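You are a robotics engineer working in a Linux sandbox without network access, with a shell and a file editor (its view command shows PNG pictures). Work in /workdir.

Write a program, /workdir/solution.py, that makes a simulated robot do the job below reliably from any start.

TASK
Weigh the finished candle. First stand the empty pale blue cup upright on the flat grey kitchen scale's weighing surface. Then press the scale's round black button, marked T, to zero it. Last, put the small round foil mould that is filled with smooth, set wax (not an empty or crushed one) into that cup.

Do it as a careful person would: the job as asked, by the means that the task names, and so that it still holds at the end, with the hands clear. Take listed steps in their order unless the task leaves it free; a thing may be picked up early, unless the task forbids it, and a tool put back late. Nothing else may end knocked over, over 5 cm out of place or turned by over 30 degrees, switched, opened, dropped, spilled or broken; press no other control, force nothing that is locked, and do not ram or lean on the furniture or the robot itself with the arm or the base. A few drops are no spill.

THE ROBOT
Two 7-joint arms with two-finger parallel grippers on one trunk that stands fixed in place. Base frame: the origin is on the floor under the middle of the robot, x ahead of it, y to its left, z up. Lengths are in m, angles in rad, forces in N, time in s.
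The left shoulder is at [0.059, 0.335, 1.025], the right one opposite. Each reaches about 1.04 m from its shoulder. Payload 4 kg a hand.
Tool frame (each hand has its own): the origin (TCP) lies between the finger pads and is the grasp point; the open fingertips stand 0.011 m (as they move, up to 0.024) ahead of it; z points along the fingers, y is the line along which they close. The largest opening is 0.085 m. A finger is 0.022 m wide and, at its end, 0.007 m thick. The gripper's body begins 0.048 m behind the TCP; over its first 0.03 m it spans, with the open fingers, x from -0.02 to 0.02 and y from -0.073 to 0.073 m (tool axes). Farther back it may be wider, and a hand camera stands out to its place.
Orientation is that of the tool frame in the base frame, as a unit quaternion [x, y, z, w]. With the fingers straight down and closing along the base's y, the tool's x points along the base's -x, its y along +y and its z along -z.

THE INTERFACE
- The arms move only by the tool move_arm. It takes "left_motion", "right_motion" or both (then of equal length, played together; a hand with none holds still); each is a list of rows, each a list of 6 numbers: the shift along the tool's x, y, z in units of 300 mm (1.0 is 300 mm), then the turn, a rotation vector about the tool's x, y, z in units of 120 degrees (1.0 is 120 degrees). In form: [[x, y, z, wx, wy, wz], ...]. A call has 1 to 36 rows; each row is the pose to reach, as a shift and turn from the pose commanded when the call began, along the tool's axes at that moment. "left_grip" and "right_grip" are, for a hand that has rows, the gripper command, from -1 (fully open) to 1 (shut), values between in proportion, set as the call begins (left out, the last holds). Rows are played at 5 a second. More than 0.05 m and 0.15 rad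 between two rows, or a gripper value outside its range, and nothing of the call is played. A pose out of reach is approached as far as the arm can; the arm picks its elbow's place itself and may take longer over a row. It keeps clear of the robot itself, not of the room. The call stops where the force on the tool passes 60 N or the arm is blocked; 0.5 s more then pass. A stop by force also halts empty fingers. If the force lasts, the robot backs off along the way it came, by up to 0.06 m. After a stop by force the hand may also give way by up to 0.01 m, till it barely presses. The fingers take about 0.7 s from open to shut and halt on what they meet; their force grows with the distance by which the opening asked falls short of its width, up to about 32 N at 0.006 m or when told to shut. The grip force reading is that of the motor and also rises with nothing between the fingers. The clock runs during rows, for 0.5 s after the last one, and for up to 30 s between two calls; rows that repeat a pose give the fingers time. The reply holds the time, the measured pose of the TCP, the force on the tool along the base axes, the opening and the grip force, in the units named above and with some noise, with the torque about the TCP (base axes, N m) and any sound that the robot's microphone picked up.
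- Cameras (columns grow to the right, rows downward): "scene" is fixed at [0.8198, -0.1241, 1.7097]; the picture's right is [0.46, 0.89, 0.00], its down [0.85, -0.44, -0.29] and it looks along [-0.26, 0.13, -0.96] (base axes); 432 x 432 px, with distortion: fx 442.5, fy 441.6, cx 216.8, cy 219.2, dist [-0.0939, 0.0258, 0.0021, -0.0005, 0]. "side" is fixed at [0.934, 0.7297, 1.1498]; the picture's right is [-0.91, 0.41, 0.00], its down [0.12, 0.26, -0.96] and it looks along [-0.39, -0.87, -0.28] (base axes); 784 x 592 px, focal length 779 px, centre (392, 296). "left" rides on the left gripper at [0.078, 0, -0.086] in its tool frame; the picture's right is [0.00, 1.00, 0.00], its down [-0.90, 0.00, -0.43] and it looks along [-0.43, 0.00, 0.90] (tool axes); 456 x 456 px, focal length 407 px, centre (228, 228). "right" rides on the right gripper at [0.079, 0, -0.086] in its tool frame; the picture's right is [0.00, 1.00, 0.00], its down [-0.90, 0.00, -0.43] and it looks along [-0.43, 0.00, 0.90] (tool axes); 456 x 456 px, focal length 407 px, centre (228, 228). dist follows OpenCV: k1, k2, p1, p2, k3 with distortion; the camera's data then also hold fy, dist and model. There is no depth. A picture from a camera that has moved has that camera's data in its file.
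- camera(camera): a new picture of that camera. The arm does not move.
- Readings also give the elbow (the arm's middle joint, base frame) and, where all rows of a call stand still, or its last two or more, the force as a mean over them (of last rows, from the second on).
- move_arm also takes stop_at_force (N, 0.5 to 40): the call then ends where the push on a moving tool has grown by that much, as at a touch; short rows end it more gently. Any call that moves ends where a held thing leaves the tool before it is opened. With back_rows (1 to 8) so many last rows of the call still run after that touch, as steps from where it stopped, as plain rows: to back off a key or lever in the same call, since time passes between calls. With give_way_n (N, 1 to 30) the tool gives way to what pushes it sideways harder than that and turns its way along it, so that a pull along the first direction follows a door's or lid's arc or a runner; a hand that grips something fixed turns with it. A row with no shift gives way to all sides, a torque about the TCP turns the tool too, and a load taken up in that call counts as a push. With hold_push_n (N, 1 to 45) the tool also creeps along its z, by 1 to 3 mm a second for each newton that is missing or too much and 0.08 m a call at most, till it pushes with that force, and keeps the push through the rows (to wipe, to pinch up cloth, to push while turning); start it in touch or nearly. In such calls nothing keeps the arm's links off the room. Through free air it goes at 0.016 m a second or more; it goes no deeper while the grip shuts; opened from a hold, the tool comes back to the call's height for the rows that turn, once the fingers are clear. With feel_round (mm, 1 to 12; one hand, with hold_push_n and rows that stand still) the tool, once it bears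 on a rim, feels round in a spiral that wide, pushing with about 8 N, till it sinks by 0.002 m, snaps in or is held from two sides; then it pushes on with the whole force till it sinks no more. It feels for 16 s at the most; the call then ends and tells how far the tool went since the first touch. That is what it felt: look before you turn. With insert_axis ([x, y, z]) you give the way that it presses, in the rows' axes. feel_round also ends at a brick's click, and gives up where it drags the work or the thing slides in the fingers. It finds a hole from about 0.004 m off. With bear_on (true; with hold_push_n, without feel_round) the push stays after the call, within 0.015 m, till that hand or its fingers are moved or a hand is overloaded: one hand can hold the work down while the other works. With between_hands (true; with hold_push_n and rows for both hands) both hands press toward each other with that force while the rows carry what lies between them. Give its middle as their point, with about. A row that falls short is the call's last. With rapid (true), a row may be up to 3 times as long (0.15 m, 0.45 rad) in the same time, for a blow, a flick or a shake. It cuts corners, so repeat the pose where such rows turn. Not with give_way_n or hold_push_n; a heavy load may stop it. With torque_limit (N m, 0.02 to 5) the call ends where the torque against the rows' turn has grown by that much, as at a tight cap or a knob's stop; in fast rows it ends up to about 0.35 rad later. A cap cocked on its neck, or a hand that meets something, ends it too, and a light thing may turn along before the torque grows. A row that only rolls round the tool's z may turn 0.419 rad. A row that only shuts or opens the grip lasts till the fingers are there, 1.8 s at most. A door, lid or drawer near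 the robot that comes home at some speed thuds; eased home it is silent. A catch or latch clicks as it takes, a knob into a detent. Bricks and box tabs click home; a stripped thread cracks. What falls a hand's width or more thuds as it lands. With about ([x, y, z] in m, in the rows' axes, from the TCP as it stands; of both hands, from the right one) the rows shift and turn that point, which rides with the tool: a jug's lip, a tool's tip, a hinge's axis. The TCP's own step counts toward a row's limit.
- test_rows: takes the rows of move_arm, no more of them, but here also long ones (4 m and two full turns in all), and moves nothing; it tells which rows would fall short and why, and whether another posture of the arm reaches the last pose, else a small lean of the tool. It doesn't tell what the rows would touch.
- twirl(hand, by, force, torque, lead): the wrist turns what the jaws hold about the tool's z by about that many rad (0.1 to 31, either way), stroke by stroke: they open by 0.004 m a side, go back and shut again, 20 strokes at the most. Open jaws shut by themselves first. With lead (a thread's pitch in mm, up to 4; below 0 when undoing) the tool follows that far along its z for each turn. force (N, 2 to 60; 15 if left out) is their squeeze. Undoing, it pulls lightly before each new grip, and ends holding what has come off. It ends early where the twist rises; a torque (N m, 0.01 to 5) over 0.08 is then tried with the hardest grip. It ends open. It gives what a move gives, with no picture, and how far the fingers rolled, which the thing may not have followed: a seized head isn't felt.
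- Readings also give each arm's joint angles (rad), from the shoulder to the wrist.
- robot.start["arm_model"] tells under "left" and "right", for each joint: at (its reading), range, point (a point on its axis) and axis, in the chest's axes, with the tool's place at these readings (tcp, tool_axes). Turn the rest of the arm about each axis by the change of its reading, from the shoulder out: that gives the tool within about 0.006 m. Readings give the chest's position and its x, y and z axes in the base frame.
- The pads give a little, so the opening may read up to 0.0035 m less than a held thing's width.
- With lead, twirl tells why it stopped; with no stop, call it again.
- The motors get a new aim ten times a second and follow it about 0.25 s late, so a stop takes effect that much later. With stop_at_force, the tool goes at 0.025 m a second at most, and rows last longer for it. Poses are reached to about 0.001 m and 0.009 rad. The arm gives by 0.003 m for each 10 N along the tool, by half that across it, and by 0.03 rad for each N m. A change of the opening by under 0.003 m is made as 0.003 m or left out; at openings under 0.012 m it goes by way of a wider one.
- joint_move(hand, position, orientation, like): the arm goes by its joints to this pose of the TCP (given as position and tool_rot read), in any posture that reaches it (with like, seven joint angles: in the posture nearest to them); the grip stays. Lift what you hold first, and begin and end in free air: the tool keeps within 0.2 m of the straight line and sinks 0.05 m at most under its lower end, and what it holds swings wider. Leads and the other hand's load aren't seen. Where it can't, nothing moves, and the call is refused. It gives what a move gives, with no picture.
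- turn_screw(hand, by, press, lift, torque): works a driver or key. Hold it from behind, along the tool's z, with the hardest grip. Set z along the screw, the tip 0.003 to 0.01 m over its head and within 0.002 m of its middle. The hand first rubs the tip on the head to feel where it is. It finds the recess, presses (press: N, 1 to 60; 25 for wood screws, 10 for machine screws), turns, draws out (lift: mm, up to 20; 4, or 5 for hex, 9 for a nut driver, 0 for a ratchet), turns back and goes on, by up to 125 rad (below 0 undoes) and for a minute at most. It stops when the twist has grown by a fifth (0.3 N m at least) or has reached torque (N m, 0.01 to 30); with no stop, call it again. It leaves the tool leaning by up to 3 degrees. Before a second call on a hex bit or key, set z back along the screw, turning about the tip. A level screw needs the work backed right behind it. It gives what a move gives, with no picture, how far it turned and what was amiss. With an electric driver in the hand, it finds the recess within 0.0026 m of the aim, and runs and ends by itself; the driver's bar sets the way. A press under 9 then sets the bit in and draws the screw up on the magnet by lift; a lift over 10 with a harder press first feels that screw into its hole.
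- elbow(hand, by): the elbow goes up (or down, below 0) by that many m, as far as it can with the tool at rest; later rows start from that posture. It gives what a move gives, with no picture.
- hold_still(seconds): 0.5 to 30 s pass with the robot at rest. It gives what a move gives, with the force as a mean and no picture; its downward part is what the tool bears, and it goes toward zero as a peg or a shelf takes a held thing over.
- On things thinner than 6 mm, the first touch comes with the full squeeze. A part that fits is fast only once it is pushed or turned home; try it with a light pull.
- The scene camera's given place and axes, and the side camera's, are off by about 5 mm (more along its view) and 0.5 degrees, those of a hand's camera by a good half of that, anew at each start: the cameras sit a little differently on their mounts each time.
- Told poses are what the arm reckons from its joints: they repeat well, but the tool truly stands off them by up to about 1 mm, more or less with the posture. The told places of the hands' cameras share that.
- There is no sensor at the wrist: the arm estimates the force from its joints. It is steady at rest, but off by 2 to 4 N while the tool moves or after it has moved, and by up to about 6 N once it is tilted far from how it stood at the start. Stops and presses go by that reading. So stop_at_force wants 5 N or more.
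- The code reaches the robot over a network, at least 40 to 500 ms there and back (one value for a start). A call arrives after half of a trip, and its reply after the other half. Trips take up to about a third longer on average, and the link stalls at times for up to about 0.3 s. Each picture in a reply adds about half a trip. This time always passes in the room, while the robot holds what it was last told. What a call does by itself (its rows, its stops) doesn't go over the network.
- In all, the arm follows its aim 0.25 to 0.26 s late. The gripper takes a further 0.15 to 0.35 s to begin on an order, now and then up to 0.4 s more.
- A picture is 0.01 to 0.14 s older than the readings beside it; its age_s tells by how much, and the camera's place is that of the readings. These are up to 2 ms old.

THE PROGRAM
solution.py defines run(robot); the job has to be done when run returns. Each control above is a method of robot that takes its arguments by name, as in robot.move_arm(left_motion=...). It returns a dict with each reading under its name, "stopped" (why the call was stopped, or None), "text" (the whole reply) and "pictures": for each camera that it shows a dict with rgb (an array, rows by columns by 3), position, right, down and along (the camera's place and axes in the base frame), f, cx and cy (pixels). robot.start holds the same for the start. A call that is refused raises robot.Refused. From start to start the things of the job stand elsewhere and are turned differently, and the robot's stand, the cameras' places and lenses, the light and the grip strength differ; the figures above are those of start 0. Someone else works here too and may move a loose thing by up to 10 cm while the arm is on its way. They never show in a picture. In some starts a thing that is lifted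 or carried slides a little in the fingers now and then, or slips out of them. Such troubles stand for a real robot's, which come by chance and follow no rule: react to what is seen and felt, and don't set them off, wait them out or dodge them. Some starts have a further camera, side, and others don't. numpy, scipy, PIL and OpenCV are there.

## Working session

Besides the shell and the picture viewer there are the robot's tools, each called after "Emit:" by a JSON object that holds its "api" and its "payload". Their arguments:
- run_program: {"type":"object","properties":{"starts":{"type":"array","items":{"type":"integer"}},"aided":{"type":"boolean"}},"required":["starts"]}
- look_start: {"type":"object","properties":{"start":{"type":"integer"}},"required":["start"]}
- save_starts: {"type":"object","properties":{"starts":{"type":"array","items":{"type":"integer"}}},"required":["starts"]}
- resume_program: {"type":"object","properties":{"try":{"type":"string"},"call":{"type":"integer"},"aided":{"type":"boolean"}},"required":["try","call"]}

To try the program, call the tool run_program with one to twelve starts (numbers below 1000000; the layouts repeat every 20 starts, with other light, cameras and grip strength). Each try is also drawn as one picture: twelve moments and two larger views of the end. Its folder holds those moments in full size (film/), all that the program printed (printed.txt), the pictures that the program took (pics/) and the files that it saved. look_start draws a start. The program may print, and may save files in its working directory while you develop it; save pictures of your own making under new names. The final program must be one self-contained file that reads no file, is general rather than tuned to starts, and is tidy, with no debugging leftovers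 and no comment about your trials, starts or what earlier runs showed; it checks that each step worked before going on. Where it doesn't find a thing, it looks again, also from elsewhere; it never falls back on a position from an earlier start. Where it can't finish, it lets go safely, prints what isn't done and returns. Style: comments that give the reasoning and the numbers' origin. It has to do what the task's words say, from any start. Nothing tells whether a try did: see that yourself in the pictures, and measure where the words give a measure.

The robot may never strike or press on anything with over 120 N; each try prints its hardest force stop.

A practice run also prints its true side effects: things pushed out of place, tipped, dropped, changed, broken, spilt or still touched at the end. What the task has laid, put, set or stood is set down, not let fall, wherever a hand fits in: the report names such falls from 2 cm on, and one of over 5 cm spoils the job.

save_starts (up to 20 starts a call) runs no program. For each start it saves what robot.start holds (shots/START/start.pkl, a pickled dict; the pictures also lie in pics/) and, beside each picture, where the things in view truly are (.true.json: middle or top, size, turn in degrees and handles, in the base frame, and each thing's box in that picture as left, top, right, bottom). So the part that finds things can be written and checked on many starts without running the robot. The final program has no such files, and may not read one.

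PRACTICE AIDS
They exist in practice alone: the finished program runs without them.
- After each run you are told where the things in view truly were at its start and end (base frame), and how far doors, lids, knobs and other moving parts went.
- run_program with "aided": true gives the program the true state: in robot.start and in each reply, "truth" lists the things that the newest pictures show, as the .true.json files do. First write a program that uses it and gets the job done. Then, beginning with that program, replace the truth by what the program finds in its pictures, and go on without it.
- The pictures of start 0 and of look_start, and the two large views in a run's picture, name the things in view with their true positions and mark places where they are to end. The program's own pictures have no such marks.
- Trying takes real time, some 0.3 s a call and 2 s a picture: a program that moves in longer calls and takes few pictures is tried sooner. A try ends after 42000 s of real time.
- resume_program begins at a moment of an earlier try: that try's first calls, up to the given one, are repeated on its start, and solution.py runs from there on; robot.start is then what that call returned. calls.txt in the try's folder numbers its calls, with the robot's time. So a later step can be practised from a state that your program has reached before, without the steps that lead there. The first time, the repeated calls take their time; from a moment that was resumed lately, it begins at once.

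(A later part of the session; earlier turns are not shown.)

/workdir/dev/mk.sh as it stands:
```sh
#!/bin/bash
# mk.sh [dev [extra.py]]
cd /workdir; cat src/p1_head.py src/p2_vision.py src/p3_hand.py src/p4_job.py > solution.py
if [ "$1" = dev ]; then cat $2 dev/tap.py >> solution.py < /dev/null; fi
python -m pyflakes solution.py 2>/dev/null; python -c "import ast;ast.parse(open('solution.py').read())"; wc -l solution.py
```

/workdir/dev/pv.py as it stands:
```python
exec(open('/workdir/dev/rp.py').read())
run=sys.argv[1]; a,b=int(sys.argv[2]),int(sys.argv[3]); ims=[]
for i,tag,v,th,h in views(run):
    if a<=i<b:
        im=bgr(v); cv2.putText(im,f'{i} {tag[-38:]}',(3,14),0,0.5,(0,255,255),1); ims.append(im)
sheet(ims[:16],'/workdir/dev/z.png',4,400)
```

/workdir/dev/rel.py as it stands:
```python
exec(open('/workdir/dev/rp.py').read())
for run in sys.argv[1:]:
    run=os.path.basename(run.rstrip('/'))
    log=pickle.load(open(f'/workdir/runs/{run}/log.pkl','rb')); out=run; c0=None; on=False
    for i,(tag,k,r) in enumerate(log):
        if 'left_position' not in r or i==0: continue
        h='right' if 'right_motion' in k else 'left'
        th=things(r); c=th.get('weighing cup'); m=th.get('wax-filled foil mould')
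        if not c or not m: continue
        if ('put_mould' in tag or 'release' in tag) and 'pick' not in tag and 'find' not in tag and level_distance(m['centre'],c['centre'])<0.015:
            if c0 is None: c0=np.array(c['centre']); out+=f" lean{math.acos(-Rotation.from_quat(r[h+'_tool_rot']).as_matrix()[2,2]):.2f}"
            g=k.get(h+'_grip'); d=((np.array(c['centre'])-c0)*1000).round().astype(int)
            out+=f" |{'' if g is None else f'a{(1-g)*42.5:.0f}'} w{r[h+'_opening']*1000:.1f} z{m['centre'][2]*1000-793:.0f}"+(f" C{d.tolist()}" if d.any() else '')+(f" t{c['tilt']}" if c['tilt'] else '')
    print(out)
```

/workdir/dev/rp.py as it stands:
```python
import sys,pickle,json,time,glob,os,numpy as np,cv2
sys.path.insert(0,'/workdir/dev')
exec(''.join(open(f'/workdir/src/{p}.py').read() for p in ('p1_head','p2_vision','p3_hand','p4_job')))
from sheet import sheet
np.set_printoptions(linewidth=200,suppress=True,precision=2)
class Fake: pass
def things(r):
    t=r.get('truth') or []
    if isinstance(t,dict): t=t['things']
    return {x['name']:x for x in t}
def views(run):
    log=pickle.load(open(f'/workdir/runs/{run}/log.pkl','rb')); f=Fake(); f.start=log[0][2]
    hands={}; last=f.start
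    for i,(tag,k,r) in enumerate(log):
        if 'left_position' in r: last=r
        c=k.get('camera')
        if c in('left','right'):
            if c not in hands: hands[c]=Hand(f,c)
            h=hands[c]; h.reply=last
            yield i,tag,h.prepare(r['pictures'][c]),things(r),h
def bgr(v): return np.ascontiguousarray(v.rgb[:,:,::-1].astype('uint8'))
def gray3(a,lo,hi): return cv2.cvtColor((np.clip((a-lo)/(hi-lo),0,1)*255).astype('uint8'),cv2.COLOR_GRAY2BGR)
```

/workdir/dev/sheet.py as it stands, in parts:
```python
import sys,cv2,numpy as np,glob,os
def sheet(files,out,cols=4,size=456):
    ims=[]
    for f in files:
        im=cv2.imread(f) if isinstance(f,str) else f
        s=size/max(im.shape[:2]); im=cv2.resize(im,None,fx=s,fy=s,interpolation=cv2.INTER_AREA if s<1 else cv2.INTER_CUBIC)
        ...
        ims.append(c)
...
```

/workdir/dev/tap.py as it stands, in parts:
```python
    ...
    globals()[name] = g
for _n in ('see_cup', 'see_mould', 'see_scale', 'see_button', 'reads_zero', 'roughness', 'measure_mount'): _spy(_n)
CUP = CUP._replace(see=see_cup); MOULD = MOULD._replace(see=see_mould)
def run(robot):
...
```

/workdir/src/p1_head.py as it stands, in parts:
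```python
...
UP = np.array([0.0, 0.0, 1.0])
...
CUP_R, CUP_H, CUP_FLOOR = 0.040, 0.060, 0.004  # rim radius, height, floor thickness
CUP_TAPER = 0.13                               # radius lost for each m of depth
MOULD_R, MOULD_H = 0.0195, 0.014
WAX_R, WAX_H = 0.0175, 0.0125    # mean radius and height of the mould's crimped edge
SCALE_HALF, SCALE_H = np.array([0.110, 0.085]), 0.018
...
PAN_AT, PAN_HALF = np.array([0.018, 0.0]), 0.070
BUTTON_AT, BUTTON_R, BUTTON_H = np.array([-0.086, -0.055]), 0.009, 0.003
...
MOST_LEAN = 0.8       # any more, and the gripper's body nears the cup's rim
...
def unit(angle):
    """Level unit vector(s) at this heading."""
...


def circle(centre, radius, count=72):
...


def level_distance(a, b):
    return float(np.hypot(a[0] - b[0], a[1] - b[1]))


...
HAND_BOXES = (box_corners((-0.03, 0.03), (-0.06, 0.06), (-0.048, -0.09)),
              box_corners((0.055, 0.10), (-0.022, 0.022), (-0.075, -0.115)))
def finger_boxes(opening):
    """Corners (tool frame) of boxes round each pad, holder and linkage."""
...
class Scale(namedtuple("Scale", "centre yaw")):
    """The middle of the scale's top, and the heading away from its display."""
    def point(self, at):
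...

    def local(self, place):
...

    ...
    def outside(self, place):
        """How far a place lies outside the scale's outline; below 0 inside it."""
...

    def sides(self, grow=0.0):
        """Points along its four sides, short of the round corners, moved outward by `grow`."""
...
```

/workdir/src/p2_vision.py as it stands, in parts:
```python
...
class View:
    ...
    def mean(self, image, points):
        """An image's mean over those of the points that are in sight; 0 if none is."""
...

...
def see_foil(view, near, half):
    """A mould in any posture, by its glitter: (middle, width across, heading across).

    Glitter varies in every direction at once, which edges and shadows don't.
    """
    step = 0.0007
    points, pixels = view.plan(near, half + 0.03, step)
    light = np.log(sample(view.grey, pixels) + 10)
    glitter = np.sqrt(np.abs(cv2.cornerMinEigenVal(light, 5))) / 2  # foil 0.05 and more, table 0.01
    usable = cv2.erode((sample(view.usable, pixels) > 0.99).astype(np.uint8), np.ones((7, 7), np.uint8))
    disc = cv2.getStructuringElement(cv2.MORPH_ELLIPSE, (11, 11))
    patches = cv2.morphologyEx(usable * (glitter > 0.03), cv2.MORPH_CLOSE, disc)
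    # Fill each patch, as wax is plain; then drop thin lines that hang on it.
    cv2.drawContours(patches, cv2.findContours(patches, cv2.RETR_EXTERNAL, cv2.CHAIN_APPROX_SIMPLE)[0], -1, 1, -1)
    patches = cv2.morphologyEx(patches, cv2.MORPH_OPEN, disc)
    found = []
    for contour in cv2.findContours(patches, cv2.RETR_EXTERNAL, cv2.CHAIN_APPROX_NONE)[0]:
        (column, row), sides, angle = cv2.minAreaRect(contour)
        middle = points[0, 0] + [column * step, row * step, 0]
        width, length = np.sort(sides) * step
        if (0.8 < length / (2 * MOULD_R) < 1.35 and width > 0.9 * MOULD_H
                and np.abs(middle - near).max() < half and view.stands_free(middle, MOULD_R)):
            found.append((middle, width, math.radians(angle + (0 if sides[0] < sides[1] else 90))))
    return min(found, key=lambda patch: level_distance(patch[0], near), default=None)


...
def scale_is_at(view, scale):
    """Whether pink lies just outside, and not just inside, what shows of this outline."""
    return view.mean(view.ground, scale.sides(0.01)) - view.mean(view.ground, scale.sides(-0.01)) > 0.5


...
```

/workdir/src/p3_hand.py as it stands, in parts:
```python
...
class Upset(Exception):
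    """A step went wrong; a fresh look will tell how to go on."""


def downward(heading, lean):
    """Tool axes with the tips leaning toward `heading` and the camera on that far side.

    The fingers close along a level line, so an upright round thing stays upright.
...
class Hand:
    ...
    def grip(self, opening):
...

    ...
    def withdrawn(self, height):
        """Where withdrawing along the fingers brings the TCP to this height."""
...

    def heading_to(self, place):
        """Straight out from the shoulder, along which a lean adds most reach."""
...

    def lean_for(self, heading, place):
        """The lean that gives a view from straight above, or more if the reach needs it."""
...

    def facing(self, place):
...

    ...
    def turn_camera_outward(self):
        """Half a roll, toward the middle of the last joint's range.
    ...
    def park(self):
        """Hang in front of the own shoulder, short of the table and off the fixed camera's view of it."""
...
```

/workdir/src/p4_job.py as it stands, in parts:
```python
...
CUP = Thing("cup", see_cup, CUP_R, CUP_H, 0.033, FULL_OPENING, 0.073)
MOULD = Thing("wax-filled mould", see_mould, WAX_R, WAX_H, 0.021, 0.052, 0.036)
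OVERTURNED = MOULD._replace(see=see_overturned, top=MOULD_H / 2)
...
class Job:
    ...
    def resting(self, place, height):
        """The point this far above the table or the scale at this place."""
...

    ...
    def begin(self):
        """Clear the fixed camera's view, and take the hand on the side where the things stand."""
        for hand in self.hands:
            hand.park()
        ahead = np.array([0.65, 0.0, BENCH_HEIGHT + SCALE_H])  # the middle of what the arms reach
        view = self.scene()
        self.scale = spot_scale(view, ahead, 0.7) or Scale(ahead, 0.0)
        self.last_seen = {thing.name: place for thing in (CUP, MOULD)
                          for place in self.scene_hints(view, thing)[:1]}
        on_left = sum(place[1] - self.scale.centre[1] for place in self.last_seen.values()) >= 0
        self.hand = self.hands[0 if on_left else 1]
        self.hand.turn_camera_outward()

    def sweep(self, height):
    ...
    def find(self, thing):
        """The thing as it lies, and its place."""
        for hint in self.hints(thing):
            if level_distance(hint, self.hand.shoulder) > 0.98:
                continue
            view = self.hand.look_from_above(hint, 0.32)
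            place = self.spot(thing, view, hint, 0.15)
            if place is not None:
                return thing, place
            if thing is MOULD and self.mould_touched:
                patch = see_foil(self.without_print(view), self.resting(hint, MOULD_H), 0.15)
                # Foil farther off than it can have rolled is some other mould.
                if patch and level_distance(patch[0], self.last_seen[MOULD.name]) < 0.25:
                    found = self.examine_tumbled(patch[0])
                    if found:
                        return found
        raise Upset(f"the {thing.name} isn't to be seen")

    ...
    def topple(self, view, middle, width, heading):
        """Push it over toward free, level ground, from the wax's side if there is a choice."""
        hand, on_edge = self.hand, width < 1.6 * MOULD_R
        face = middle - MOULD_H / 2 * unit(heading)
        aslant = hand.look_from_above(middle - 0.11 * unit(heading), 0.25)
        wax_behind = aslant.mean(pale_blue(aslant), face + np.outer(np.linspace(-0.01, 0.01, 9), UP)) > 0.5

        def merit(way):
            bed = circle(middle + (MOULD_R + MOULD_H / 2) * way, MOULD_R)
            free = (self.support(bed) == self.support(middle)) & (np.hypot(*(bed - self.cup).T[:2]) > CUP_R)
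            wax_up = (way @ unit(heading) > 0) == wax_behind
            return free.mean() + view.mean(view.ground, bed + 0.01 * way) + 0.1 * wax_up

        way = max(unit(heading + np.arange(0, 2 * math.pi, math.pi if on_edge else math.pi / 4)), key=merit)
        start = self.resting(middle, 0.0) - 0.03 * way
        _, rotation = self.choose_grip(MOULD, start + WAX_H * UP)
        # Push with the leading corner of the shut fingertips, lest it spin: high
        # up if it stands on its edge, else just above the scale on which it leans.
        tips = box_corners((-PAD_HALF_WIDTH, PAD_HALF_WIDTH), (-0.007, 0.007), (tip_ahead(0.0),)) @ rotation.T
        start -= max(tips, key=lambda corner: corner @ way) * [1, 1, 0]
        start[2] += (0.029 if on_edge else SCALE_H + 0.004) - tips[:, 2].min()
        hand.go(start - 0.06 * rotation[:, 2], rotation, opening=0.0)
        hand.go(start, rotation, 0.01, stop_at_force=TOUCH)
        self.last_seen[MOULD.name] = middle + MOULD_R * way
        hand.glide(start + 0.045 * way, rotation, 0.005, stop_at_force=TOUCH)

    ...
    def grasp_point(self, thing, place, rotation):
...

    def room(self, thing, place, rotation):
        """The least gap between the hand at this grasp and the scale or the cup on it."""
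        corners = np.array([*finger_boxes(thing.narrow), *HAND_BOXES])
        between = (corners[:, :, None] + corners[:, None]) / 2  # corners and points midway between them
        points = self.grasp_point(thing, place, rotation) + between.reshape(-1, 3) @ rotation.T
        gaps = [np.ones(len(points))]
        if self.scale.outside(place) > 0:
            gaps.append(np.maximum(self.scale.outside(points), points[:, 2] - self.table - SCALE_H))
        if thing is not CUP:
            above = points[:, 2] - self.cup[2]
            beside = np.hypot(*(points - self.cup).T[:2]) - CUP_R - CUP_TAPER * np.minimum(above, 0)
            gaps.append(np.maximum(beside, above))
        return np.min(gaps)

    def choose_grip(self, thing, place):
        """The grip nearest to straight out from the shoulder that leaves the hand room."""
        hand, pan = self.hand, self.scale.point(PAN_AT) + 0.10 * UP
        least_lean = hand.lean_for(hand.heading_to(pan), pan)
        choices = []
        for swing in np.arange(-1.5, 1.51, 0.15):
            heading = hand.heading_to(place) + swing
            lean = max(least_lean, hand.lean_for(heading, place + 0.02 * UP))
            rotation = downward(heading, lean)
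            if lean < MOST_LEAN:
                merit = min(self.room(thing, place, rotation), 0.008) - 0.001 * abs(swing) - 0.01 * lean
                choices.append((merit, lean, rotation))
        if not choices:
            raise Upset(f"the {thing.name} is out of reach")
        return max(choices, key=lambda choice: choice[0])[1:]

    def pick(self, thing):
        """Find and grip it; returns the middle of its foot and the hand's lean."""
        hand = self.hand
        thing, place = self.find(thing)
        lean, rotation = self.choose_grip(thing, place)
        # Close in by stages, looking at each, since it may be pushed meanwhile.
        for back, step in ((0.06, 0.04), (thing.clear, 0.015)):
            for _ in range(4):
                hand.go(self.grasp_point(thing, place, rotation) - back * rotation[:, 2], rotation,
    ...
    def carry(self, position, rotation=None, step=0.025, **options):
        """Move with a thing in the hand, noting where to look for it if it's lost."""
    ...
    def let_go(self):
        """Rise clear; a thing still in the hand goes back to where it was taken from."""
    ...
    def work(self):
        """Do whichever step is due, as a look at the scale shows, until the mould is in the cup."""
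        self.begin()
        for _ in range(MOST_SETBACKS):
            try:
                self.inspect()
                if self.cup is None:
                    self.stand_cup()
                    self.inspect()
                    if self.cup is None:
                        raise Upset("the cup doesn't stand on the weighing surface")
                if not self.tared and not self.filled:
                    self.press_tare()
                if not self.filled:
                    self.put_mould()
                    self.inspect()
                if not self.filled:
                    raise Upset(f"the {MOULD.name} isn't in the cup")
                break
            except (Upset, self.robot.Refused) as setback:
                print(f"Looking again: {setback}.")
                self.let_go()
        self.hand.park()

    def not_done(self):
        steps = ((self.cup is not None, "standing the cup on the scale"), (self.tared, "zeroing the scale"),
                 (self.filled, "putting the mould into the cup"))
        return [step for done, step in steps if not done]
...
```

```bash
cd /workdir && python - <<'E'
p='src/p2_vision.py'; s=open(p).read()
s=s.replace("view.mean(view.ground, scale.sides(-0.01)) > 0.5","view.mean(view.ground, scale.sides(-0.01)) > 0.8")
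s=s.replace('''        if (0.8 < length / (2 * MOULD_R) < 1.35 and width > 0.9 * MOULD_H
                and np.abs''','''        silvery = view.mean(view.blueness, circle(middle, 0.005)) > -0.1
        if (0.8 < length / (2 * MOULD_R) < 1.35 and width > MOULD_H and silvery
                and np.abs''')
open(p,'w').write(s)
p='src/p4_job.py'; s=open(p).read()
s=s.replace("self.last_seen[MOULD.name]) < 0.25","self.last_seen[MOULD.name]) < 0.2")
open(p,'w').write(s)
p='dev/tap.py'; s=open(p).read()
s=s.replace("'roughness', 'measure_mount')","'roughness', 'measure_mount', 'see_foil', 'see_overturned', 'scale_is_at')")
s=s.replace("MOULD = MOULD._replace(see=see_mould)","MOULD = MOULD._replace(see=see_mould); OVERTURNED = OVERTURNED._replace(see=see_overturned)")
open(p,'w').write(s)
E
cat > dev/x_resume.py <<'E'


_begin = Job.begin
def _b(self):
    t = self.robot.start.get('truth') or []
    if isinstance(t, dict): t = t['things']
    m = [x for x in t if x['name'].startswith('wax-filled')][0]
    self.hand = self.hands[0]
    self.hand.asked = self.hand.opening
    c = [x for x in t if x['name'] == 'weighing cup'][0]
    self.scale = Scale(np.array(c['centre']) + [-0.018, 0, -0.03], 0.0)
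    self.table, self.table_measured, self.tared, self.mould_touched = 0.764, True, True, True
    self.last_seen[MOULD.name] = np.array([m['centre'][0] + 0.03, m['centre'][1] - 0.04, 0.776])
Job.begin = _b
E
dev/mk.sh dev dev/x_resume.py; python dev/t_g2.py runs/010_start0 runs/012_start12 | grep -c FALSE
```

```text
1113 solution.py
0
```

Emit:
{"api": "resume_program", "payload": {"try": "010_start0", "call": 68, "aided": true}}

```text
start 0: the program ran to its end; ended at 114 s after 0 calls; force stops 0; side effects: none; picture: runs/013_start0/film.png
truly, at the start (base frame, m): weighing cup middle [0.806, 0.054, 0.794], turned -39.0 degrees; kitchen scale pan top [0.768, -0.1, 0.782], turned -90.0 degrees; kitchen scale tare button middle [0.664, -0.155, 0.783], slid to -0.0 (shut 0.0, open 0.002); wax-filled foil mould middle [0.728, 0.193, 0.771], turned -158.0 degrees; foil mould middle [0.664, 0.345, 0.767], turned 58.0 degrees; foil mould middle [0.741, 0.355, 0.767], turned -81.0 degrees; foil mould middle [0.739, 0.397, 0.767], turned -119.0 degrees; foil mould middle [0.777, 0.414, 0.767], turned 138.0 degrees
truly, at the end (base frame, m): weighing cup middle [0.768, -0.1, 0.812], turned -49.0 degrees; kitchen scale pan top [0.768, -0.1, 0.782], turned -90.0 degrees; kitchen scale tare button middle [0.664, -0.155, 0.783], slid to -0.0 (shut 0.0, open 0.002); wax-filled foil mould middle [0.744, 0.039, 0.771], turned -178.0 degrees; kitchen scale middle [0.75, -0.1, 0.773], turned -90.0 degrees; pink toadstool figurine middle [0.985, -0.122, 0.787], turned -50.0 degrees; pink lip balm pot middle [0.963, 0.025, 0.786], turned -90.0 degrees; black toadstool figurine middle [0.98, -0.19, 0.787], turned -10.0 degrees; red toadstool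 figurine middle [1.005, -0.055, 0.787], turned -90.0 degrees; small ink pad middle [0.962, 0.055, 0.777], turned -90.0 degrees; sponge middle [0.65, -0.33, 0.78]; yellow toadstool figurine middle [0.975, -0.245, 0.787], turned 30.0 degrees; paper clip box middle [0.962, 0.094, 0.778], turned -90.0 degrees; magenta craft box middle [1.063, -0.038, 0.823], turned -90.0 degrees; clear card case middle [1.012, 0.096, 0.819], turned -90.0 degrees; matchbox middle [0.96, 0.144, 0.777], turned -90.0 degrees
truly, parts that move: kitchen scale tare button slides from 0 (shut) to 2 (open) mm: -0 at the start, -0 to -0 on the way, -0 at the end; lower organiser drawer slides from 0 (shut) to 85 (open) mm: 0 at the start, 0 to 0 on the way, 0 at the end; upper organiser drawer slides from 0 (shut) to 85 (open) mm: 0 at the start, 0 to 0 on the way, 0 at the end
Traceback (most recent call last):
  File "solution.py", line 1110, in run
  File "solution.py", line 1050, in run
  File "solution.py", line 650, in __init__
  File "solution.py", line 501, in __init__
KeyError: 'left'
```

Emit:
{"api": "resume_program", "payload": {"try": "012_start12", "call": 51, "aided": true}}

```text
start 12: the program ran to its end; ended at 92 s after 0 calls; force stops 0; side effects: none; picture: runs/014_start12/film.png
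truly, at the start (base frame, m): weighing cup middle [0.595, 0.244, 0.794], turned 63.0 degrees; kitchen scale pan top [0.768, -0.05, 0.782], turned -90.0 degrees; kitchen scale tare button middle [0.664, -0.105, 0.783], slid to -0.0 (shut 0.0, open 0.002); wax-filled foil mould middle [0.573, 0.006, 0.771], turned 174.0 degrees; sponge middle [0.65, -0.28, 0.78]; kitchen scale middle [0.75, -0.05, 0.773], turned -90.0 degrees
truly, at the end (base frame, m): weighing cup middle [0.768, -0.048, 0.812], turned 46.0 degrees; kitchen scale pan top [0.768, -0.05, 0.782], turned -90.0 degrees; kitchen scale tare button middle [0.664, -0.105, 0.783], slid to -0.0 (shut 0.0, open 0.002); wax-filled foil mould middle [0.594, 0.054, 0.783], turned 151.0 degrees; kitchen scale middle [0.75, -0.05, 0.773], turned -90.0 degrees; sponge middle [0.65, -0.28, 0.78]; foil mould middle [0.664, 0.395, 0.767], turned 58.0 degrees; foil mould middle [0.741, 0.405, 0.767], turned -81.0 degrees; pink lip balm pot middle [0.963, 0.075, 0.786], turned -90.0 degrees
truly, parts that move: kitchen scale tare button slides from 0 (shut) to 2 (open) mm: -0 at the start, -0 to 2 on the way, -0 at the end
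Traceback (most recent call last):
  File "solution.py", line 1110, in run
  File "solution.py", line 1050, in run
  File "solution.py", line 650, in __init__
  File "solution.py", line 501, in __init__
KeyError: 'left'
```

Emit:
{"api": "resume_program", "payload": {"try": "009_start4", "call": 80, "aided": true}}

```text
start 4: the program ran to its end; ended at 132 s after 0 calls; force stops 0; side effects: none; picture: runs/015_start4/film.png
truly, at the start (base frame, m): weighing cup middle [0.627, 0.127, 0.794], turned 1.0 degrees; kitchen scale pan top [0.768, -0.1, 0.782], turned -90.0 degrees; kitchen scale tare button middle [0.664, -0.155, 0.783], slid to -0.0 (shut 0.0, open 0.002); wax-filled foil mould middle [0.717, 0.182, 0.771], turned 155.0 degrees; sponge middle [0.65, -0.33, 0.78]; kitchen scale middle [0.75, -0.1, 0.773], turned -90.0 degrees; plastic wax scraper middle [0.735, -0.411, 0.771], turned 80.0 degrees; foil mould middle [0.664, 0.345, 0.767], turned 58.0 degrees
truly, at the end (base frame, m): weighing cup middle [0.768, -0.1, 0.812], turned -11.0 degrees; kitchen scale pan top [0.768, -0.1, 0.782], turned -90.0 degrees; kitchen scale tare button middle [0.664, -0.155, 0.783], slid to -0.0 (shut 0.0, open 0.002); wax-filled foil mould middle [0.676, 0.118, 0.783], turned 71.0 degrees; kitchen scale middle [0.75, -0.1, 0.773], turned -90.0 degrees; foil mould middle [0.664, 0.345, 0.767], turned 58.0 degrees; paper clip box middle [0.962, 0.094, 0.778], turned -90.0 degrees; small ink pad middle [0.962, 0.055, 0.777], turned -90.0 degrees; pink lip balm pot middle [0.963, 0.025, 0.786], turned -90.0 degrees; matchbox middle [0.96, 0.144, 0.777], turned -90.0 degrees; foil mould middle [0.741, 0.355, 0.767], turned -81.0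 degrees; flower snow globe middle [0.968, 0.228, 0.914], turned -90.0 degrees; desk organiser middle [0.988, 0.148, 0.823], turned -90.0 degrees; clear card case middle [1.012, 0.096, 0.819], turned -90.0 degrees; upper organiser drawer middle [0.977, 0.232, 0.822], slid to 0.0 (shut 0.0, open 0.085); foil mould middle [0.739, 0.397, 0.767], turned -119.0 degrees
truly, parts that move: kitchen scale tare button slides from 0 (shut) to 2 (open) mm: -0 at the start, -0 to 2 on the way, -0 at the end; upper organiser drawer slides from 0 (shut) to 85 (open) mm: 0 at the start, 0 to 0 on the way, 0 at the end; lower organiser drawer slides from 0 (shut) to 85 (open) mm: 0 at the start, 0 to 0 on the way, 0 at the end
Traceback (most recent call last):
  File "solution.py", line 1110, in run
  File "solution.py", line 1050, in run
  File "solution.py", line 650, in __init__
  File "solution.py", line 501, in __init__
KeyError: 'left'
```

```bash
cd /workdir && cat >> dev/x_resume.py <<'E'
_init = Job.__init__
def _i(self, robot):
    for s in ('left', 'right'):
        robot.start['pictures'][s] = robot.camera(camera=s)['pictures'][s]
    _init(self, robot)
Job.__init__ = _i
E
dev/mk.sh dev dev/x_resume.py
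```

```text
1119 solution.py
```

Emit:
{"api": "resume_program", "payload": {"try": "012_start12", "call": 51, "aided": true}}

```text
start 12: the program ran to its end; ended at 164 s after 40 calls; force stops 0; side effects: none; picture: runs/016_start12/film.png
truly, at the start (base frame, m): weighing cup middle [0.595, 0.244, 0.794], turned 63.0 degrees; kitchen scale pan top [0.768, -0.05, 0.782], turned -90.0 degrees; kitchen scale tare button middle [0.664, -0.105, 0.783], slid to -0.0 (shut 0.0, open 0.002); wax-filled foil mould middle [0.573, 0.006, 0.771], turned 174.0 degrees; sponge middle [0.65, -0.28, 0.78]; kitchen scale middle [0.75, -0.05, 0.773], turned -90.0 degrees
truly, at the end (base frame, m): weighing cup middle [0.767, -0.047, 0.812], turned 46.0 degrees; kitchen scale pan top [0.768, -0.05, 0.782], turned -90.0 degrees; kitchen scale tare button middle [0.664, -0.105, 0.783], slid to -0.0 (shut 0.0, open 0.002); wax-filled foil mould middle [0.769, -0.047, 0.793], turned 159.0 degrees
truly, parts that move: kitchen scale tare button slides from 0 (shut) to 2 (open) mm: -0 at the start, -0 to -0 on the way, -0 at the end
Looking again: the wax-filled mould had to be laid flat.
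Done.
```

Emit:
{"api": "resume_program", "payload": {"try": "009_start4", "call": 80, "aided": true}}

```text
start 4: the program ran to its end; ended at 202 s after 41 calls; force stops 0; side effects: none; picture: runs/017_start4/film.png
truly, at the start (base frame, m): weighing cup middle [0.627, 0.127, 0.794], turned 1.0 degrees; kitchen scale pan top [0.768, -0.1, 0.782], turned -90.0 degrees; kitchen scale tare button middle [0.664, -0.155, 0.783], slid to -0.0 (shut 0.0, open 0.002); wax-filled foil mould middle [0.717, 0.182, 0.771], turned 155.0 degrees; sponge middle [0.65, -0.33, 0.78]; kitchen scale middle [0.75, -0.1, 0.773], turned -90.0 degrees; plastic wax scraper middle [0.735, -0.411, 0.771], turned 80.0 degrees; foil mould middle [0.664, 0.345, 0.767], turned 58.0 degrees
truly, at the end (base frame, m): weighing cup middle [0.768, -0.101, 0.812], turned -11.0 degrees; kitchen scale pan top [0.768, -0.1, 0.782], turned -90.0 degrees; kitchen scale tare button middle [0.664, -0.155, 0.783], slid to -0.0 (shut 0.0, open 0.002); wax-filled foil mould middle [0.77, -0.103, 0.793], turned 106.0 degrees
truly, parts that move: kitchen scale tare button slides from 0 (shut) to 2 (open) mm: -0 at the start, -0 to -0 on the way, -0 at the end; upper organiser drawer slides from 0 (shut) to 85 (open) mm: 0 at the start, 0 to 0 on the way, 0 at the end; lower organiser drawer slides from 0 (shut) to 85 (open) mm: 0 at the start, 0 to 0 on the way, 0 at the end
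Looking again: the wax-filled mould had to be laid flat.
Done.
```

```bash
cd /workdir && cut -c1-200 runs/016_start12/trace.txt; python dev/rel.py runs/016* runs/017*; python dev/pv.py 016_start12 3 80
```

```text
  1  camera {'camera': 'left'} ('weighing', [0.768, -0.048, 0.812], 0) ('wax-fill', [0.594, 0.054, 0.783], 86)
  2  camera {'camera': 'right'} ('weighing', [0.768, -0.048, 0.812], 0) ('wax-fill', [0.594, 0.054, 0.783], 86)
       measure_mount [0.0012 0.0011 0.0027 0.0068]
  3 t95.9 inspect/views_of_scale/look_from_above/go l n11 p[0.7016, -0.032, 1.0412] F[-0.7, -0.5, -0.7] w0.0851 0.1 ask 0.0850  
  4 inspect/views_of_scale/look_from_above/look camera {'camera': 'left'} ('weighing', [0.768, -0.048, 0.812], 0) ('wax-fill', [0.594, 0.054, 0.783], 86)
       measure_mount [0.0019 0.     0.0011 0.0027]
       see_button None
       see_button [ 0.6651 -0.1055  0.7833]
       see_scale (array([ 0.7509, -0.0507,  0.7803]), np.float64(6.287))
       see_cup [ 0.7686 -0.0485  0.8418]
       roughness 0.0154
       reads_zero True
  5 t98.8 put_mould/pick/find/look_from_above/go l n8 p[0.595, 0.0297, 0.9848] F[0.2, -0.1, -0.9] w0.0851 0.0 ask 0.0850  
  6 put_mould/pick/find/look_from_above/look camera {'camera': 'left'} ('weighing', [0.768, -0.048, 0.812], 0) ('wax-fill', [0.594, 0.054, 0.783], 86)
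       see_mould None
       see_foil (array([0.59468784, 0.05299885, 0.778     ]), np.float64(0.02361017189025879), 1.0768549791489108)
  7 t101.3 put_mould/pick/find/examine_tumbled/look_from_above/go l n7 p[0.5654, 0.0677, 0.887] F[0.5, -0.8, -0.4] w0.0851 0.1 ask 0.0850  
  8 put_mould/pick/find/examine_tumbled/look_from_above/look camera {'camera': 'left'} ('weighing', [0.768, -0.048, 0.812], 0) ('wax-fill', [0.594, 0.054, 0.783], 86)
       see_mould None
       see_foil (array([0.59436141, 0.05283926, 0.771     ]), np.float64(0.02196877384185791), 1.0427219092476379)
       see_overturned None
       see_foil (array([0.59427889, 0.05268369, 0.7835    ]), np.float64(0.021010518264770506), 1.037088191698657)
  9 t103.8 put_mould/pick/find/examine_tumbled/topple/look_from_above/go l n7 p[0.5123, -0.0219, 0.9225] F[-0.8, 0.0, -1.7] w0.0851 0.0 ask 0.0850  
 10 put_mould/pick/find/examine_tumbled/topple/look_from_above/look camera {'camera': 'left'} ('weighing', [0.768, -0.048, 0.812], 0) ('wax-fill', [0.594, 0.054, 0.783], 86)
 11 t106.6 put_mould/pick/find/examine_tumbled/topple/go l n6 p[0.5366, 0.0436, 0.8726] F[-1.4, 0.0, -0.8] w0.0 21.1 ask 0.0000  
 12 t110.4 put_mould/pick/find/examine_tumbled/topple/go l n11 p[0.5583, 0.0307, 0.819] F[-0.5, 0.9, -0.5] w0.0 21.3   
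 13 t114.3 put_mould/pick/find/examine_tumbled/topple l n16 p[0.5807, 0.07, 0.819] F[0.0, -0.3, 0.1] w0.0 20.5   
Looking again: the wax-filled mould had to be laid flat.
 14 t117.3 let_go l n11 p[0.5509, 0.0874, 0.8936] F[-0.3, -0.1, -0.3] w0.0 21.3   
 15 t120.4 inspect/views_of_scale/look_from_above/go l n12 p[0.7023, -0.0343, 1.0393] F[0.8, -0.5, -0.5] w0.0851 0.2 ask 0.0850  
 16 inspect/views_of_scale/look_from_above/look camera {'camera': 'left'} ('weighing', [0.768, -0.048, 0.812], 0) ('wax-fill', [0.606, 0.074, 0.771], 0)
       see_button [ 0.6651 -0.1054  0.7832]
       see_scale (array([ 0.751 , -0.0506,  0.7802]), np.float64(0.003))
       see_cup [ 0.7685 -0.0484  0.842 ]
       roughness 0.0163
       reads_zero True
 17 t123.3 put_mould/pick/find/look_from_above/go l n9 p[0.5745, 0.0842, 0.993] F[0.7, -0.5, -0.2] w0.0851 0.1 ask 0.0850  
 18 put_mould/pick/find/look_from_above/look camera {'camera': 'left'} ('weighing', [0.768, -0.048, 0.812], 0) ('wax-fill', [0.606, 0.074, 0.771], 0)
       roughness 0.0242
       see_mould [0.6064 0.0732 0.7765]
 19 t126.0 put_mould/pick/go l n8 p[0.5802, 0.0857, 0.8449] F[-0.3, -0.6, 0.1] w0.0525 0.2 ask 0.0520  
 20 put_mould/pick/look camera {'camera': 'left'} ('weighing', [0.768, -0.048, 0.812], 0) ('wax-fill', [0.606, 0.074, 0.771], 0)
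       roughness 0.0201
       see_mould [0.6062 0.0735 0.7765]
 21 t128.3 put_mould/pick/go l n6 p[0.5945, 0.0789, 0.8091] F[-1.1, -0.4, -1.0] w0.0525 0.0 ask 0.0520  
 22 put_mould/pick/look camera {'camera': 'left'} ('weighing', [0.768, -0.048, 0.812], 0) ('wax-fill', [0.606, 0.074, 0.771], 0)
       roughness 0.0222
       see_mould [0.6055 0.0731 0.7765]
 23 t130.9 put_mould/pick/go l n6 p[0.6014, 0.0753, 0.7904] F[0.0, 0.8, -0.3] w0.0525 0.0   
 24 put_mould/pick/look camera {'camera': 'left'} ('weighing', [0.768, -0.048, 0.812], 0) ('wax-fill', [0.606, 0.074, 0.771], 0)
       roughness 0.0238
       see_mould [0.6057 0.0736 0.7765]
 25 t133.3 put_mould/pick/grip l n3 p[0.6014, 0.0754, 0.7906] F[-0.2, -0.2, -0.7] w0.0389 16.9 ask 0.0360  
 26 t135.7 put_mould/carry/go l n8 p[0.5872, 0.0818, 0.8249] F[0.3, -0.6, -0.7] w0.0389 17.9   
 27 t137.8 put_mould/carry/go l n7 p[0.655, 0.0346, 0.8235] F[-0.7, 1.1, 0.3] w0.0389 17.4   
 28 t140.0 put_mould/carry/go l n7 p[0.6555, 0.0325, 0.885] F[-0.1, -0.9, -1.4] w0.0389 18.0   
 29 t142.5 put_mould/carry/go l n9 p[0.7471, -0.0371, 0.8845] F[0.4, 0.2, -0.7] w0.0389 17.7   
 30 put_mould/look camera {'camera': 'left'} ('weighing', [0.768, -0.048, 0.812], 0) ('wax-fill', [0.751, -0.039, 0.865], 0)
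       see_cup [ 0.7682 -0.0488  0.8423]
 31 t144.3 put_mould/carry/go l n3 p[0.7475, -0.0378, 0.8846] F[-0.1, 0.2, -0.7] w0.0389 17.3   
 32 put_mould/look camera {'camera': 'left'} ('weighing', [0.768, -0.048, 0.812], 0) ('wax-fill', [0.751, -0.04, 0.865], 0)
       see_cup [ 0.7682 -0.0486  0.8419]
 33 t147.1 put_mould/carry/go l n9 p[0.7633, -0.0465, 0.8452] F[-0.4, -0.3, -1.0] w0.0389 17.8   
 34 t149.1 put_mould l n6 p[0.7666, -0.0471, 0.8379] F[-1.7, -0.3, 0.0] w0.0389 17.5   
 35 t150.8 put_mould/release_in_cup/grip l n3 p[0.7674, -0.0472, 0.838] F[-0.7, 0.5, -1.2] w0.0414 0.1 ask 0.0425  
 36 t152.6 put_mould/release_in_cup/grip l n3 p[0.7673, -0.0474, 0.838] F[-1.3, 0.5, -2.2] w0.0363 0.1 ask 0.0360  
 37 t155.5 put_mould/release_in_cup/back_off/go l n11 p[0.7408, -0.0333, 0.9013] F[-0.2, -0.2, -1.3] w0.0363 0.0   
 38 t157.8 inspect/views_of_scale/look_from_above/go l n8 p[0.7035, -0.0352, 1.04] F[-0.7, -0.5, -1.1] w0.0851 0.0 ask 0.0850  
 39 inspect/views_of_scale/look_from_above/look camera {'camera': 'left'} ('weighing', [0.767, -0.047, 0.812], 0) ('wax-fill', [0.769, -0.047, 0.793], 0)
       see_button [ 0.6649 -0.1054  0.7832]
       see_scale (array([ 0.7508, -0.0506,  0.7802]), np.float64(0.004))
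       see_cup [ 0.7673 -0.0473  0.8419]
       roughness 0.1563
       reads_zero False
 40 t163.9 park/go l n25 p[0.3463, 0.4537, 1.1066] F[-0.2, -1.2, -0.5] w0.0851 0.1   
Done.
016_start12 lean0.44 | w38.9 z33 | w38.9 z25 |a42 w41.4 z0 C[0, 1, 0] |a36 w36.3 z0 C[-1, 1, 0] | w36.3 z0 C[-1, 1, 0]
017_start4 lean0.44 | w38.8 z33 | w38.8 z25 |a42 w42.0 z0 C[0, -1, 0] |a36 w35.5 z0 C[0, -1, 0] | w35.5 z0 C[0, -1, 0]
```

View /workdir/dev/z.png

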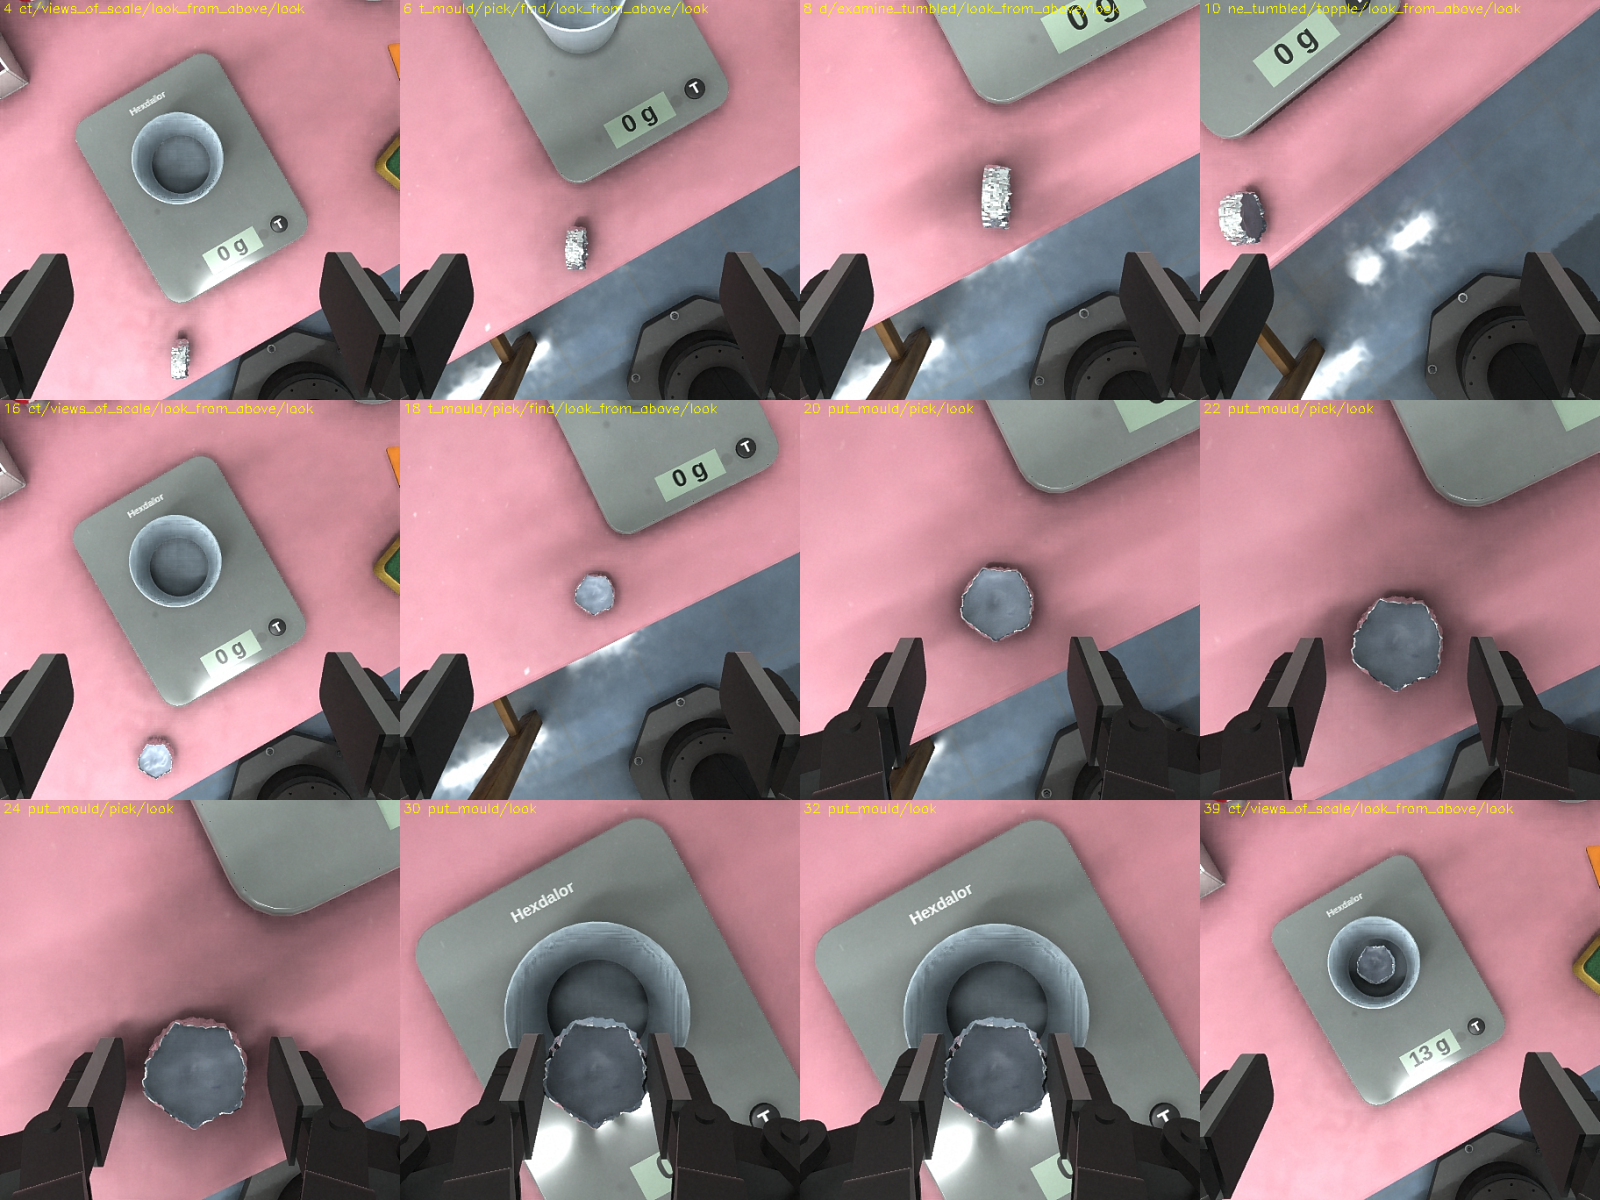

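```bash
cd /workdir && sed -i 's/middle - 0.11 \* unit(heading), 0.25)/middle - 0.09 * unit(heading), 0.24)/' src/p4_job.py && cat > dev/t_room.py <<'E'
exec(open('/workdir/dev/rp.py').read())
d=pickle.load(open('/workdir/shots/0/start.pkl','rb')); f=Fake(); f.start=d
j=Job(f); j.table=0.764
for side in (0,1):
  j.hand=j.hands[side]
  for c in ([0.75,-0.1],[0.70,0.0])[:2-side]:
    j.scale=Scale(np.array([*c,0.782]),0.0); j.cup=j.scale.point(PAN_AT)+CUP_H*UP
    print(j.hand.side,c,'rows: x far->near; cols: y left->right; room mm')
    for x in np.arange(0.15,-0.171,-0.02):
        row=''
        for y in np.arange(0.14,-0.141,-0.02):
            p=j.resting(j.scale.point([x,y]),WAX_H)
            if level_distance(p,j.cup)<0.053: row+='   o'; continue
            if 0<j.scale.outside(p)<0.019: row+='   .'; continue
            try: lean,rot=j.choose_grip(MOULD,p); row+=f'{min(j.room(MOULD,p,rot)*1000,9):4.0f}'
            except Upset: row+='   X'
        print(f'{x:5.2f}',row)
E
python dev/t_room.py
```

```text
left [0.75, -0.1] rows: x far->near; cols: y left->right; room mm
 0.15    9   9   9   9   8   3 -13   X   X   X   X   X   X   X   X
 0.13    9   6   4  -1  -2  -7 -11 -11   X   X   X   X   X   X   X
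 0.11    9   9   .   9   9  -2  -3  -3  -5  -7   X   X   .   X   X
 0.09    9   9   .   8   1 -12 -10 -12 -10 -11  -7  -2   .   X   X
 0.07    9   9   .   9   8  -8 -17   o -13 -14 -11  -4   .   X   X
 0.05    9   9   .   9   8   o   o   o   o   o -14  -6   .  -7   X
 0.03    9   9   .   9   9   o   o   o   o   o -16 -11   .  -2   7
 0.01    9   9   .   9   9   o   o   o   o   o -13 -11   .  -0   9
-0.01    9   9   .   9   9   o   o   o   o   o  -2   9   .   1   9
-0.03    9   9   .   9   9   9   o   o   o   9   9   9   .   4   9
-0.05    9   9   .   9   9   9   9   9   9   9   9   9   .   8   9
-0.07    9   9   .   9   9   9   9   9   9   9   9   9   .   9   9
-0.09    9   9   .   9   9   9   9   9   9   9   9   9   .   9   9
-0.11    9   9   .   9   9   9   9   9   9   9   9   9   .   9   9
-0.13    9   9   9   9   6   5   5   4   4   4   5   9   9   9   9
-0.15    9   9   9   9   9   9   8   8   9   9   9   9   9   9   9
-0.17    9   9   9   9   9   9   9   9   9   9   9   9   9   9   9
left [0.7, 0.0] rows: x far->near; cols: y left->right; room mm
 0.15    9   9   9   9   9   9   9   9   9   9   9   9   9   9   9
 0.13    9   9   9   9   5   4   4   4   5   5   4   9   9   9   9
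 0.11    9   9   .   9   8   9   8   5   6   9   9   9   .   9   9
 0.09    9   9   .   8   7  -0  -3  -3  -3  -2   6   9   .   6   9
 0.07    9   9   .   9   9  -3  -5   o  -6  -3  -3   9   .   7   9
 0.05    9   9   .   9   9   o   o   o   o   o  -3   2   .   8   9
 0.03    9   9   .   9   9   o   o   o   o   o  -3  -3   .   9   9
 0.01    9   9   .   9   9   o   o   o   o   o  -3   4   .   9   9
-0.01    9   9   .   9   9   o   o   o   o   o   9   9   .   9   9
-0.03    9   9   .   9   9   9   o   o   o   9   8   9   .   9   9
-0.05    9   9   .   9   9   9   9   9   9   9   9   9   .   9   9
-0.07    9   9   .   9   9   9   9   9   9   9   9   9   .   8   9
-0.09    9   9   .   9   9   9   9   9   9   9   9   9   .   8   9
-0.11    9   9   .   9   9   9   9   9   9   9   9   9   .   9   9
-0.13    9   9   9   9   5   3   4   5   6   5   4   9   9   9   9
-0.15    9   9   9   9   9   9   9   9   9   8   8   9   9   9   9
-0.17    9   9   9   9   9   9   9   9   9   9   9   9   9   9   9
right [0.75, -0.1] rows: x far->near; cols: y left->right; room mm
 0.15    9   9   9   9   9   9   9   9   9   9   9   9   9   9   9
 0.13    9   9   9   9   3   4   5   5   4   4   4   9   9   9   9
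 0.11    9   9   .   9   9   9   6   5   8   9   9   9   .   6   9
 0.09    9   6   .   9   7  -3  -3  -3  -3  -3   8   8   .   9   9
 0.07    9   5   .   9  -3  -3  -5   o  -5  -3   5   9   .   9   9
 0.05    9   6   .   1  -3   o   o   o   o   o   8   9   .   9   9
 0.03    9   9   .   5  -3   o   o   o   o   o   9   9   .   9   9
 0.01    9   9   .   9   1   o   o   o   o   o   9   9   .   9   9
-0.01    9   9   .   9   9   o   o   o   o   o   9   9   .   9   9
-0.03    9   9   .   9   9   9   o   o   o   9   9   9   .   9   9
-0.05    9   9   .   9   9   9   9   9   9   9   9   9   .   9   9
-0.07    9   8   .   9   9   9   9   9   9   9   9   9   .   9   9
-0.09    9   8   .   9   9   9   9   9   9   9   9   9   .   9   9
-0.11    9   9   .   9   9   9   9   9   9   9   9   9   .   9   9
-0.13    9   9   9   8   5   6   5   4   4   5   6   9   9   9   9
-0.15    9   9   9   9   9   9   9   9   9   9   9   9   9   9   9
-0.17    9   9   9   9   9   9   9   9   9   9   9   9   9   9   9
```

```bash
cd /workdir && python - <<'E'
p='src/p3_hand.py'; s=open(p).read()
s=s.replace('''    """A step went wrong; a fresh look will tell how to go on."""
''','''    """A step went wrong; a fresh look will tell how to go on."""


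class OutOfReach(Upset):
    """This hand can't get at the thing; the other one may."""
''')
open(p,'w').write(s)
p='src/p4_job.py'; s=open(p).read()
old=s[s.index("    def room(self"):s.index("    def pick(self")]
new='''    def room(self, thing, place, rotation):
        """The least gap between the hand at this grasp and the scale, its button or the cup on it."""
        corners = np.array([*finger_boxes(thing.narrow), *HAND_BOXES])
        between = (corners[:, :, None] + corners[:, None]) / 2  # corners and points midway between them
        points = self.grasp_point(thing, place, rotation) + between.reshape(-1, 3) @ rotation.T
        above_scale = points[:, 2] - self.table - SCALE_H
        gaps = [np.maximum(level_distance(points, self.scale.point(BUTTON_AT)) - BUTTON_R, above_scale)]
        if self.scale.outside(place) > 0:
            gaps.append(np.maximum(self.scale.outside(points), above_scale))
        if thing is not CUP:
            above = points[:, 2] - self.cup[2]
            beside = level_distance(points, self.cup) - CUP_R - CUP_TAPER * np.minimum(above, 0)
            gaps.append(np.maximum(beside, above))
        return np.min(gaps)

    def choose_grip(self, thing, place):
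        """Lean and tool axes nearest to straight out from the shoulder that leave the hand room."""
        hand, pan = self.hand, self.scale.point(PAN_AT) + 0.10 * UP
        least_lean = hand.lean_for(hand.heading_to(pan), pan)  # the thing is to stay upright all the way
        choices = []
        for swing in np.arange(-1.5, 1.51, 0.15):
            heading = hand.heading_to(place) + swing
            lean = max(least_lean, hand.lean_for(heading, place + 0.02 * UP))
            rotation = downward(heading, lean)
            room = self.room(thing, place, rotation)
            if lean < MOST_LEAN and room > -0.004:  # the boxes round the hand are that generous
                choices.append((min(room, 0.008) - 0.001 * abs(swing) - 0.01 * lean, lean, rotation))
        if not choices:
            raise OutOfReach(f"the {hand.side} hand can't get at the {thing.name}")
        return max(choices, key=lambda choice: choice[0])[1:]

'''
s=s.replace(old,new)
s=s.replace("(np.hypot(*(bed - self.cup).T[:2]) > CUP_R)","(level_distance(bed, self.cup) > CUP_R)")
s=s.replace('''        self.hand = self.hands[0 if on_left else 1]
        self.hand.turn_camera_outward()
''','''        self.use_hand(self.hands[0 if on_left else 1])

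    def use_hand(self, hand):
        self.hand = hand
        hand.turn_camera_outward()
''')
s=s.replace('''                self.let_go()
        self.hand.park()
''','''                self.let_go()
                if isinstance(setback, OutOfReach):
                    self.hand.park()
                    self.use_hand(next(hand for hand in self.hands if hand is not self.hand))
        self.hand.park()
''')
open(p,'w').write(s)
p='src/p1_head.py'; s=open(p).read()
s=s.replace('''    return float(np.hypot(a[0] - b[0], a[1] - b[1]))''','''    return np.linalg.norm(np.subtract(a, b)[..., :2], axis=-1)''')
open(p,'w').write(s)
E
cat > dev/x_drop.py <<'E'


MOST_SETBACKS = 40
_put = Job.put_mould
_state = {'n': 0}
DROPS = 5
def _truth(hand, name='wax-filled'):
    t = hand.reply.get('truth') or []
    if isinstance(t, dict): t = t['things']
    m = [x for x in t if x['name'].startswith(name)]
    return m[0] if m else None
def _p(self):
    if 'rng' not in _state:
        _state['rng'] = np.random.default_rng(int(abs(self.robot.start['pictures']['scene']['position'][0]) * 1e6) + SALT)
    rng = _state['rng']
    if _state['n'] >= DROPS:
        return _put(self)
    hand = self.hand
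    foot, lean = self.pick(MOULD)
    _state['n'] += 1
    self.carry(hand.withdrawn(self.table + 0.14))
    while True:
        at = np.array([rng.uniform(-0.13, 0.06), rng.uniform(0.0, 0.12)])
        if rng.random() < 0.5:
            if rng.random() < 0.7: at[1] = 0.085 + rng.uniform(0, 0.014)
            else: at[0] = -0.11 - rng.uniform(0, 0.014)
        p = self.scale.point(at)
        if level_distance(p, self.cup) < 0.075: continue
        rot = hand.facing(p + 0.08 * UP)
        rot = Rotation.from_rotvec(unit(rng.uniform(0, 6.28)) * rng.uniform(0, 0.6)).as_matrix() @ rot
        tcp = np.array([*p[:2], self.table + rng.uniform(0.06, 0.10)]) - 0.02 * rot[:, 2]
        pts = tcp + np.array([*finger_boxes(0.06), *HAND_BOXES]).reshape(-1, 3) @ rot.T
        if np.min(np.maximum(level_distance(pts, self.cup) - CUP_R, pts[:, 2] - self.cup[2])) > 0.012 and np.linalg.norm(tcp - 0.31 * rot[:, 2] - hand.shoulder) < 0.72: break
    self.carry(np.array([*tcp[:2], self.table + 0.15]), rot)
    self.carry(tcp, rot)
    hand.grip(0.055); hand.grip(0.055)
    m = _truth(hand)
    print('DROP', _state['n'], m and (np.round(self.scale.local(m['centre']) * 1000), m['centre'][2], m['tilt']))
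    self.grasp = None
    raise Upset('dropped on purpose')
Job.put_mould = _p
SALT = 0
E
dev/mk.sh dev dev/x_drop.py
```

```text
1152 solution.py
```

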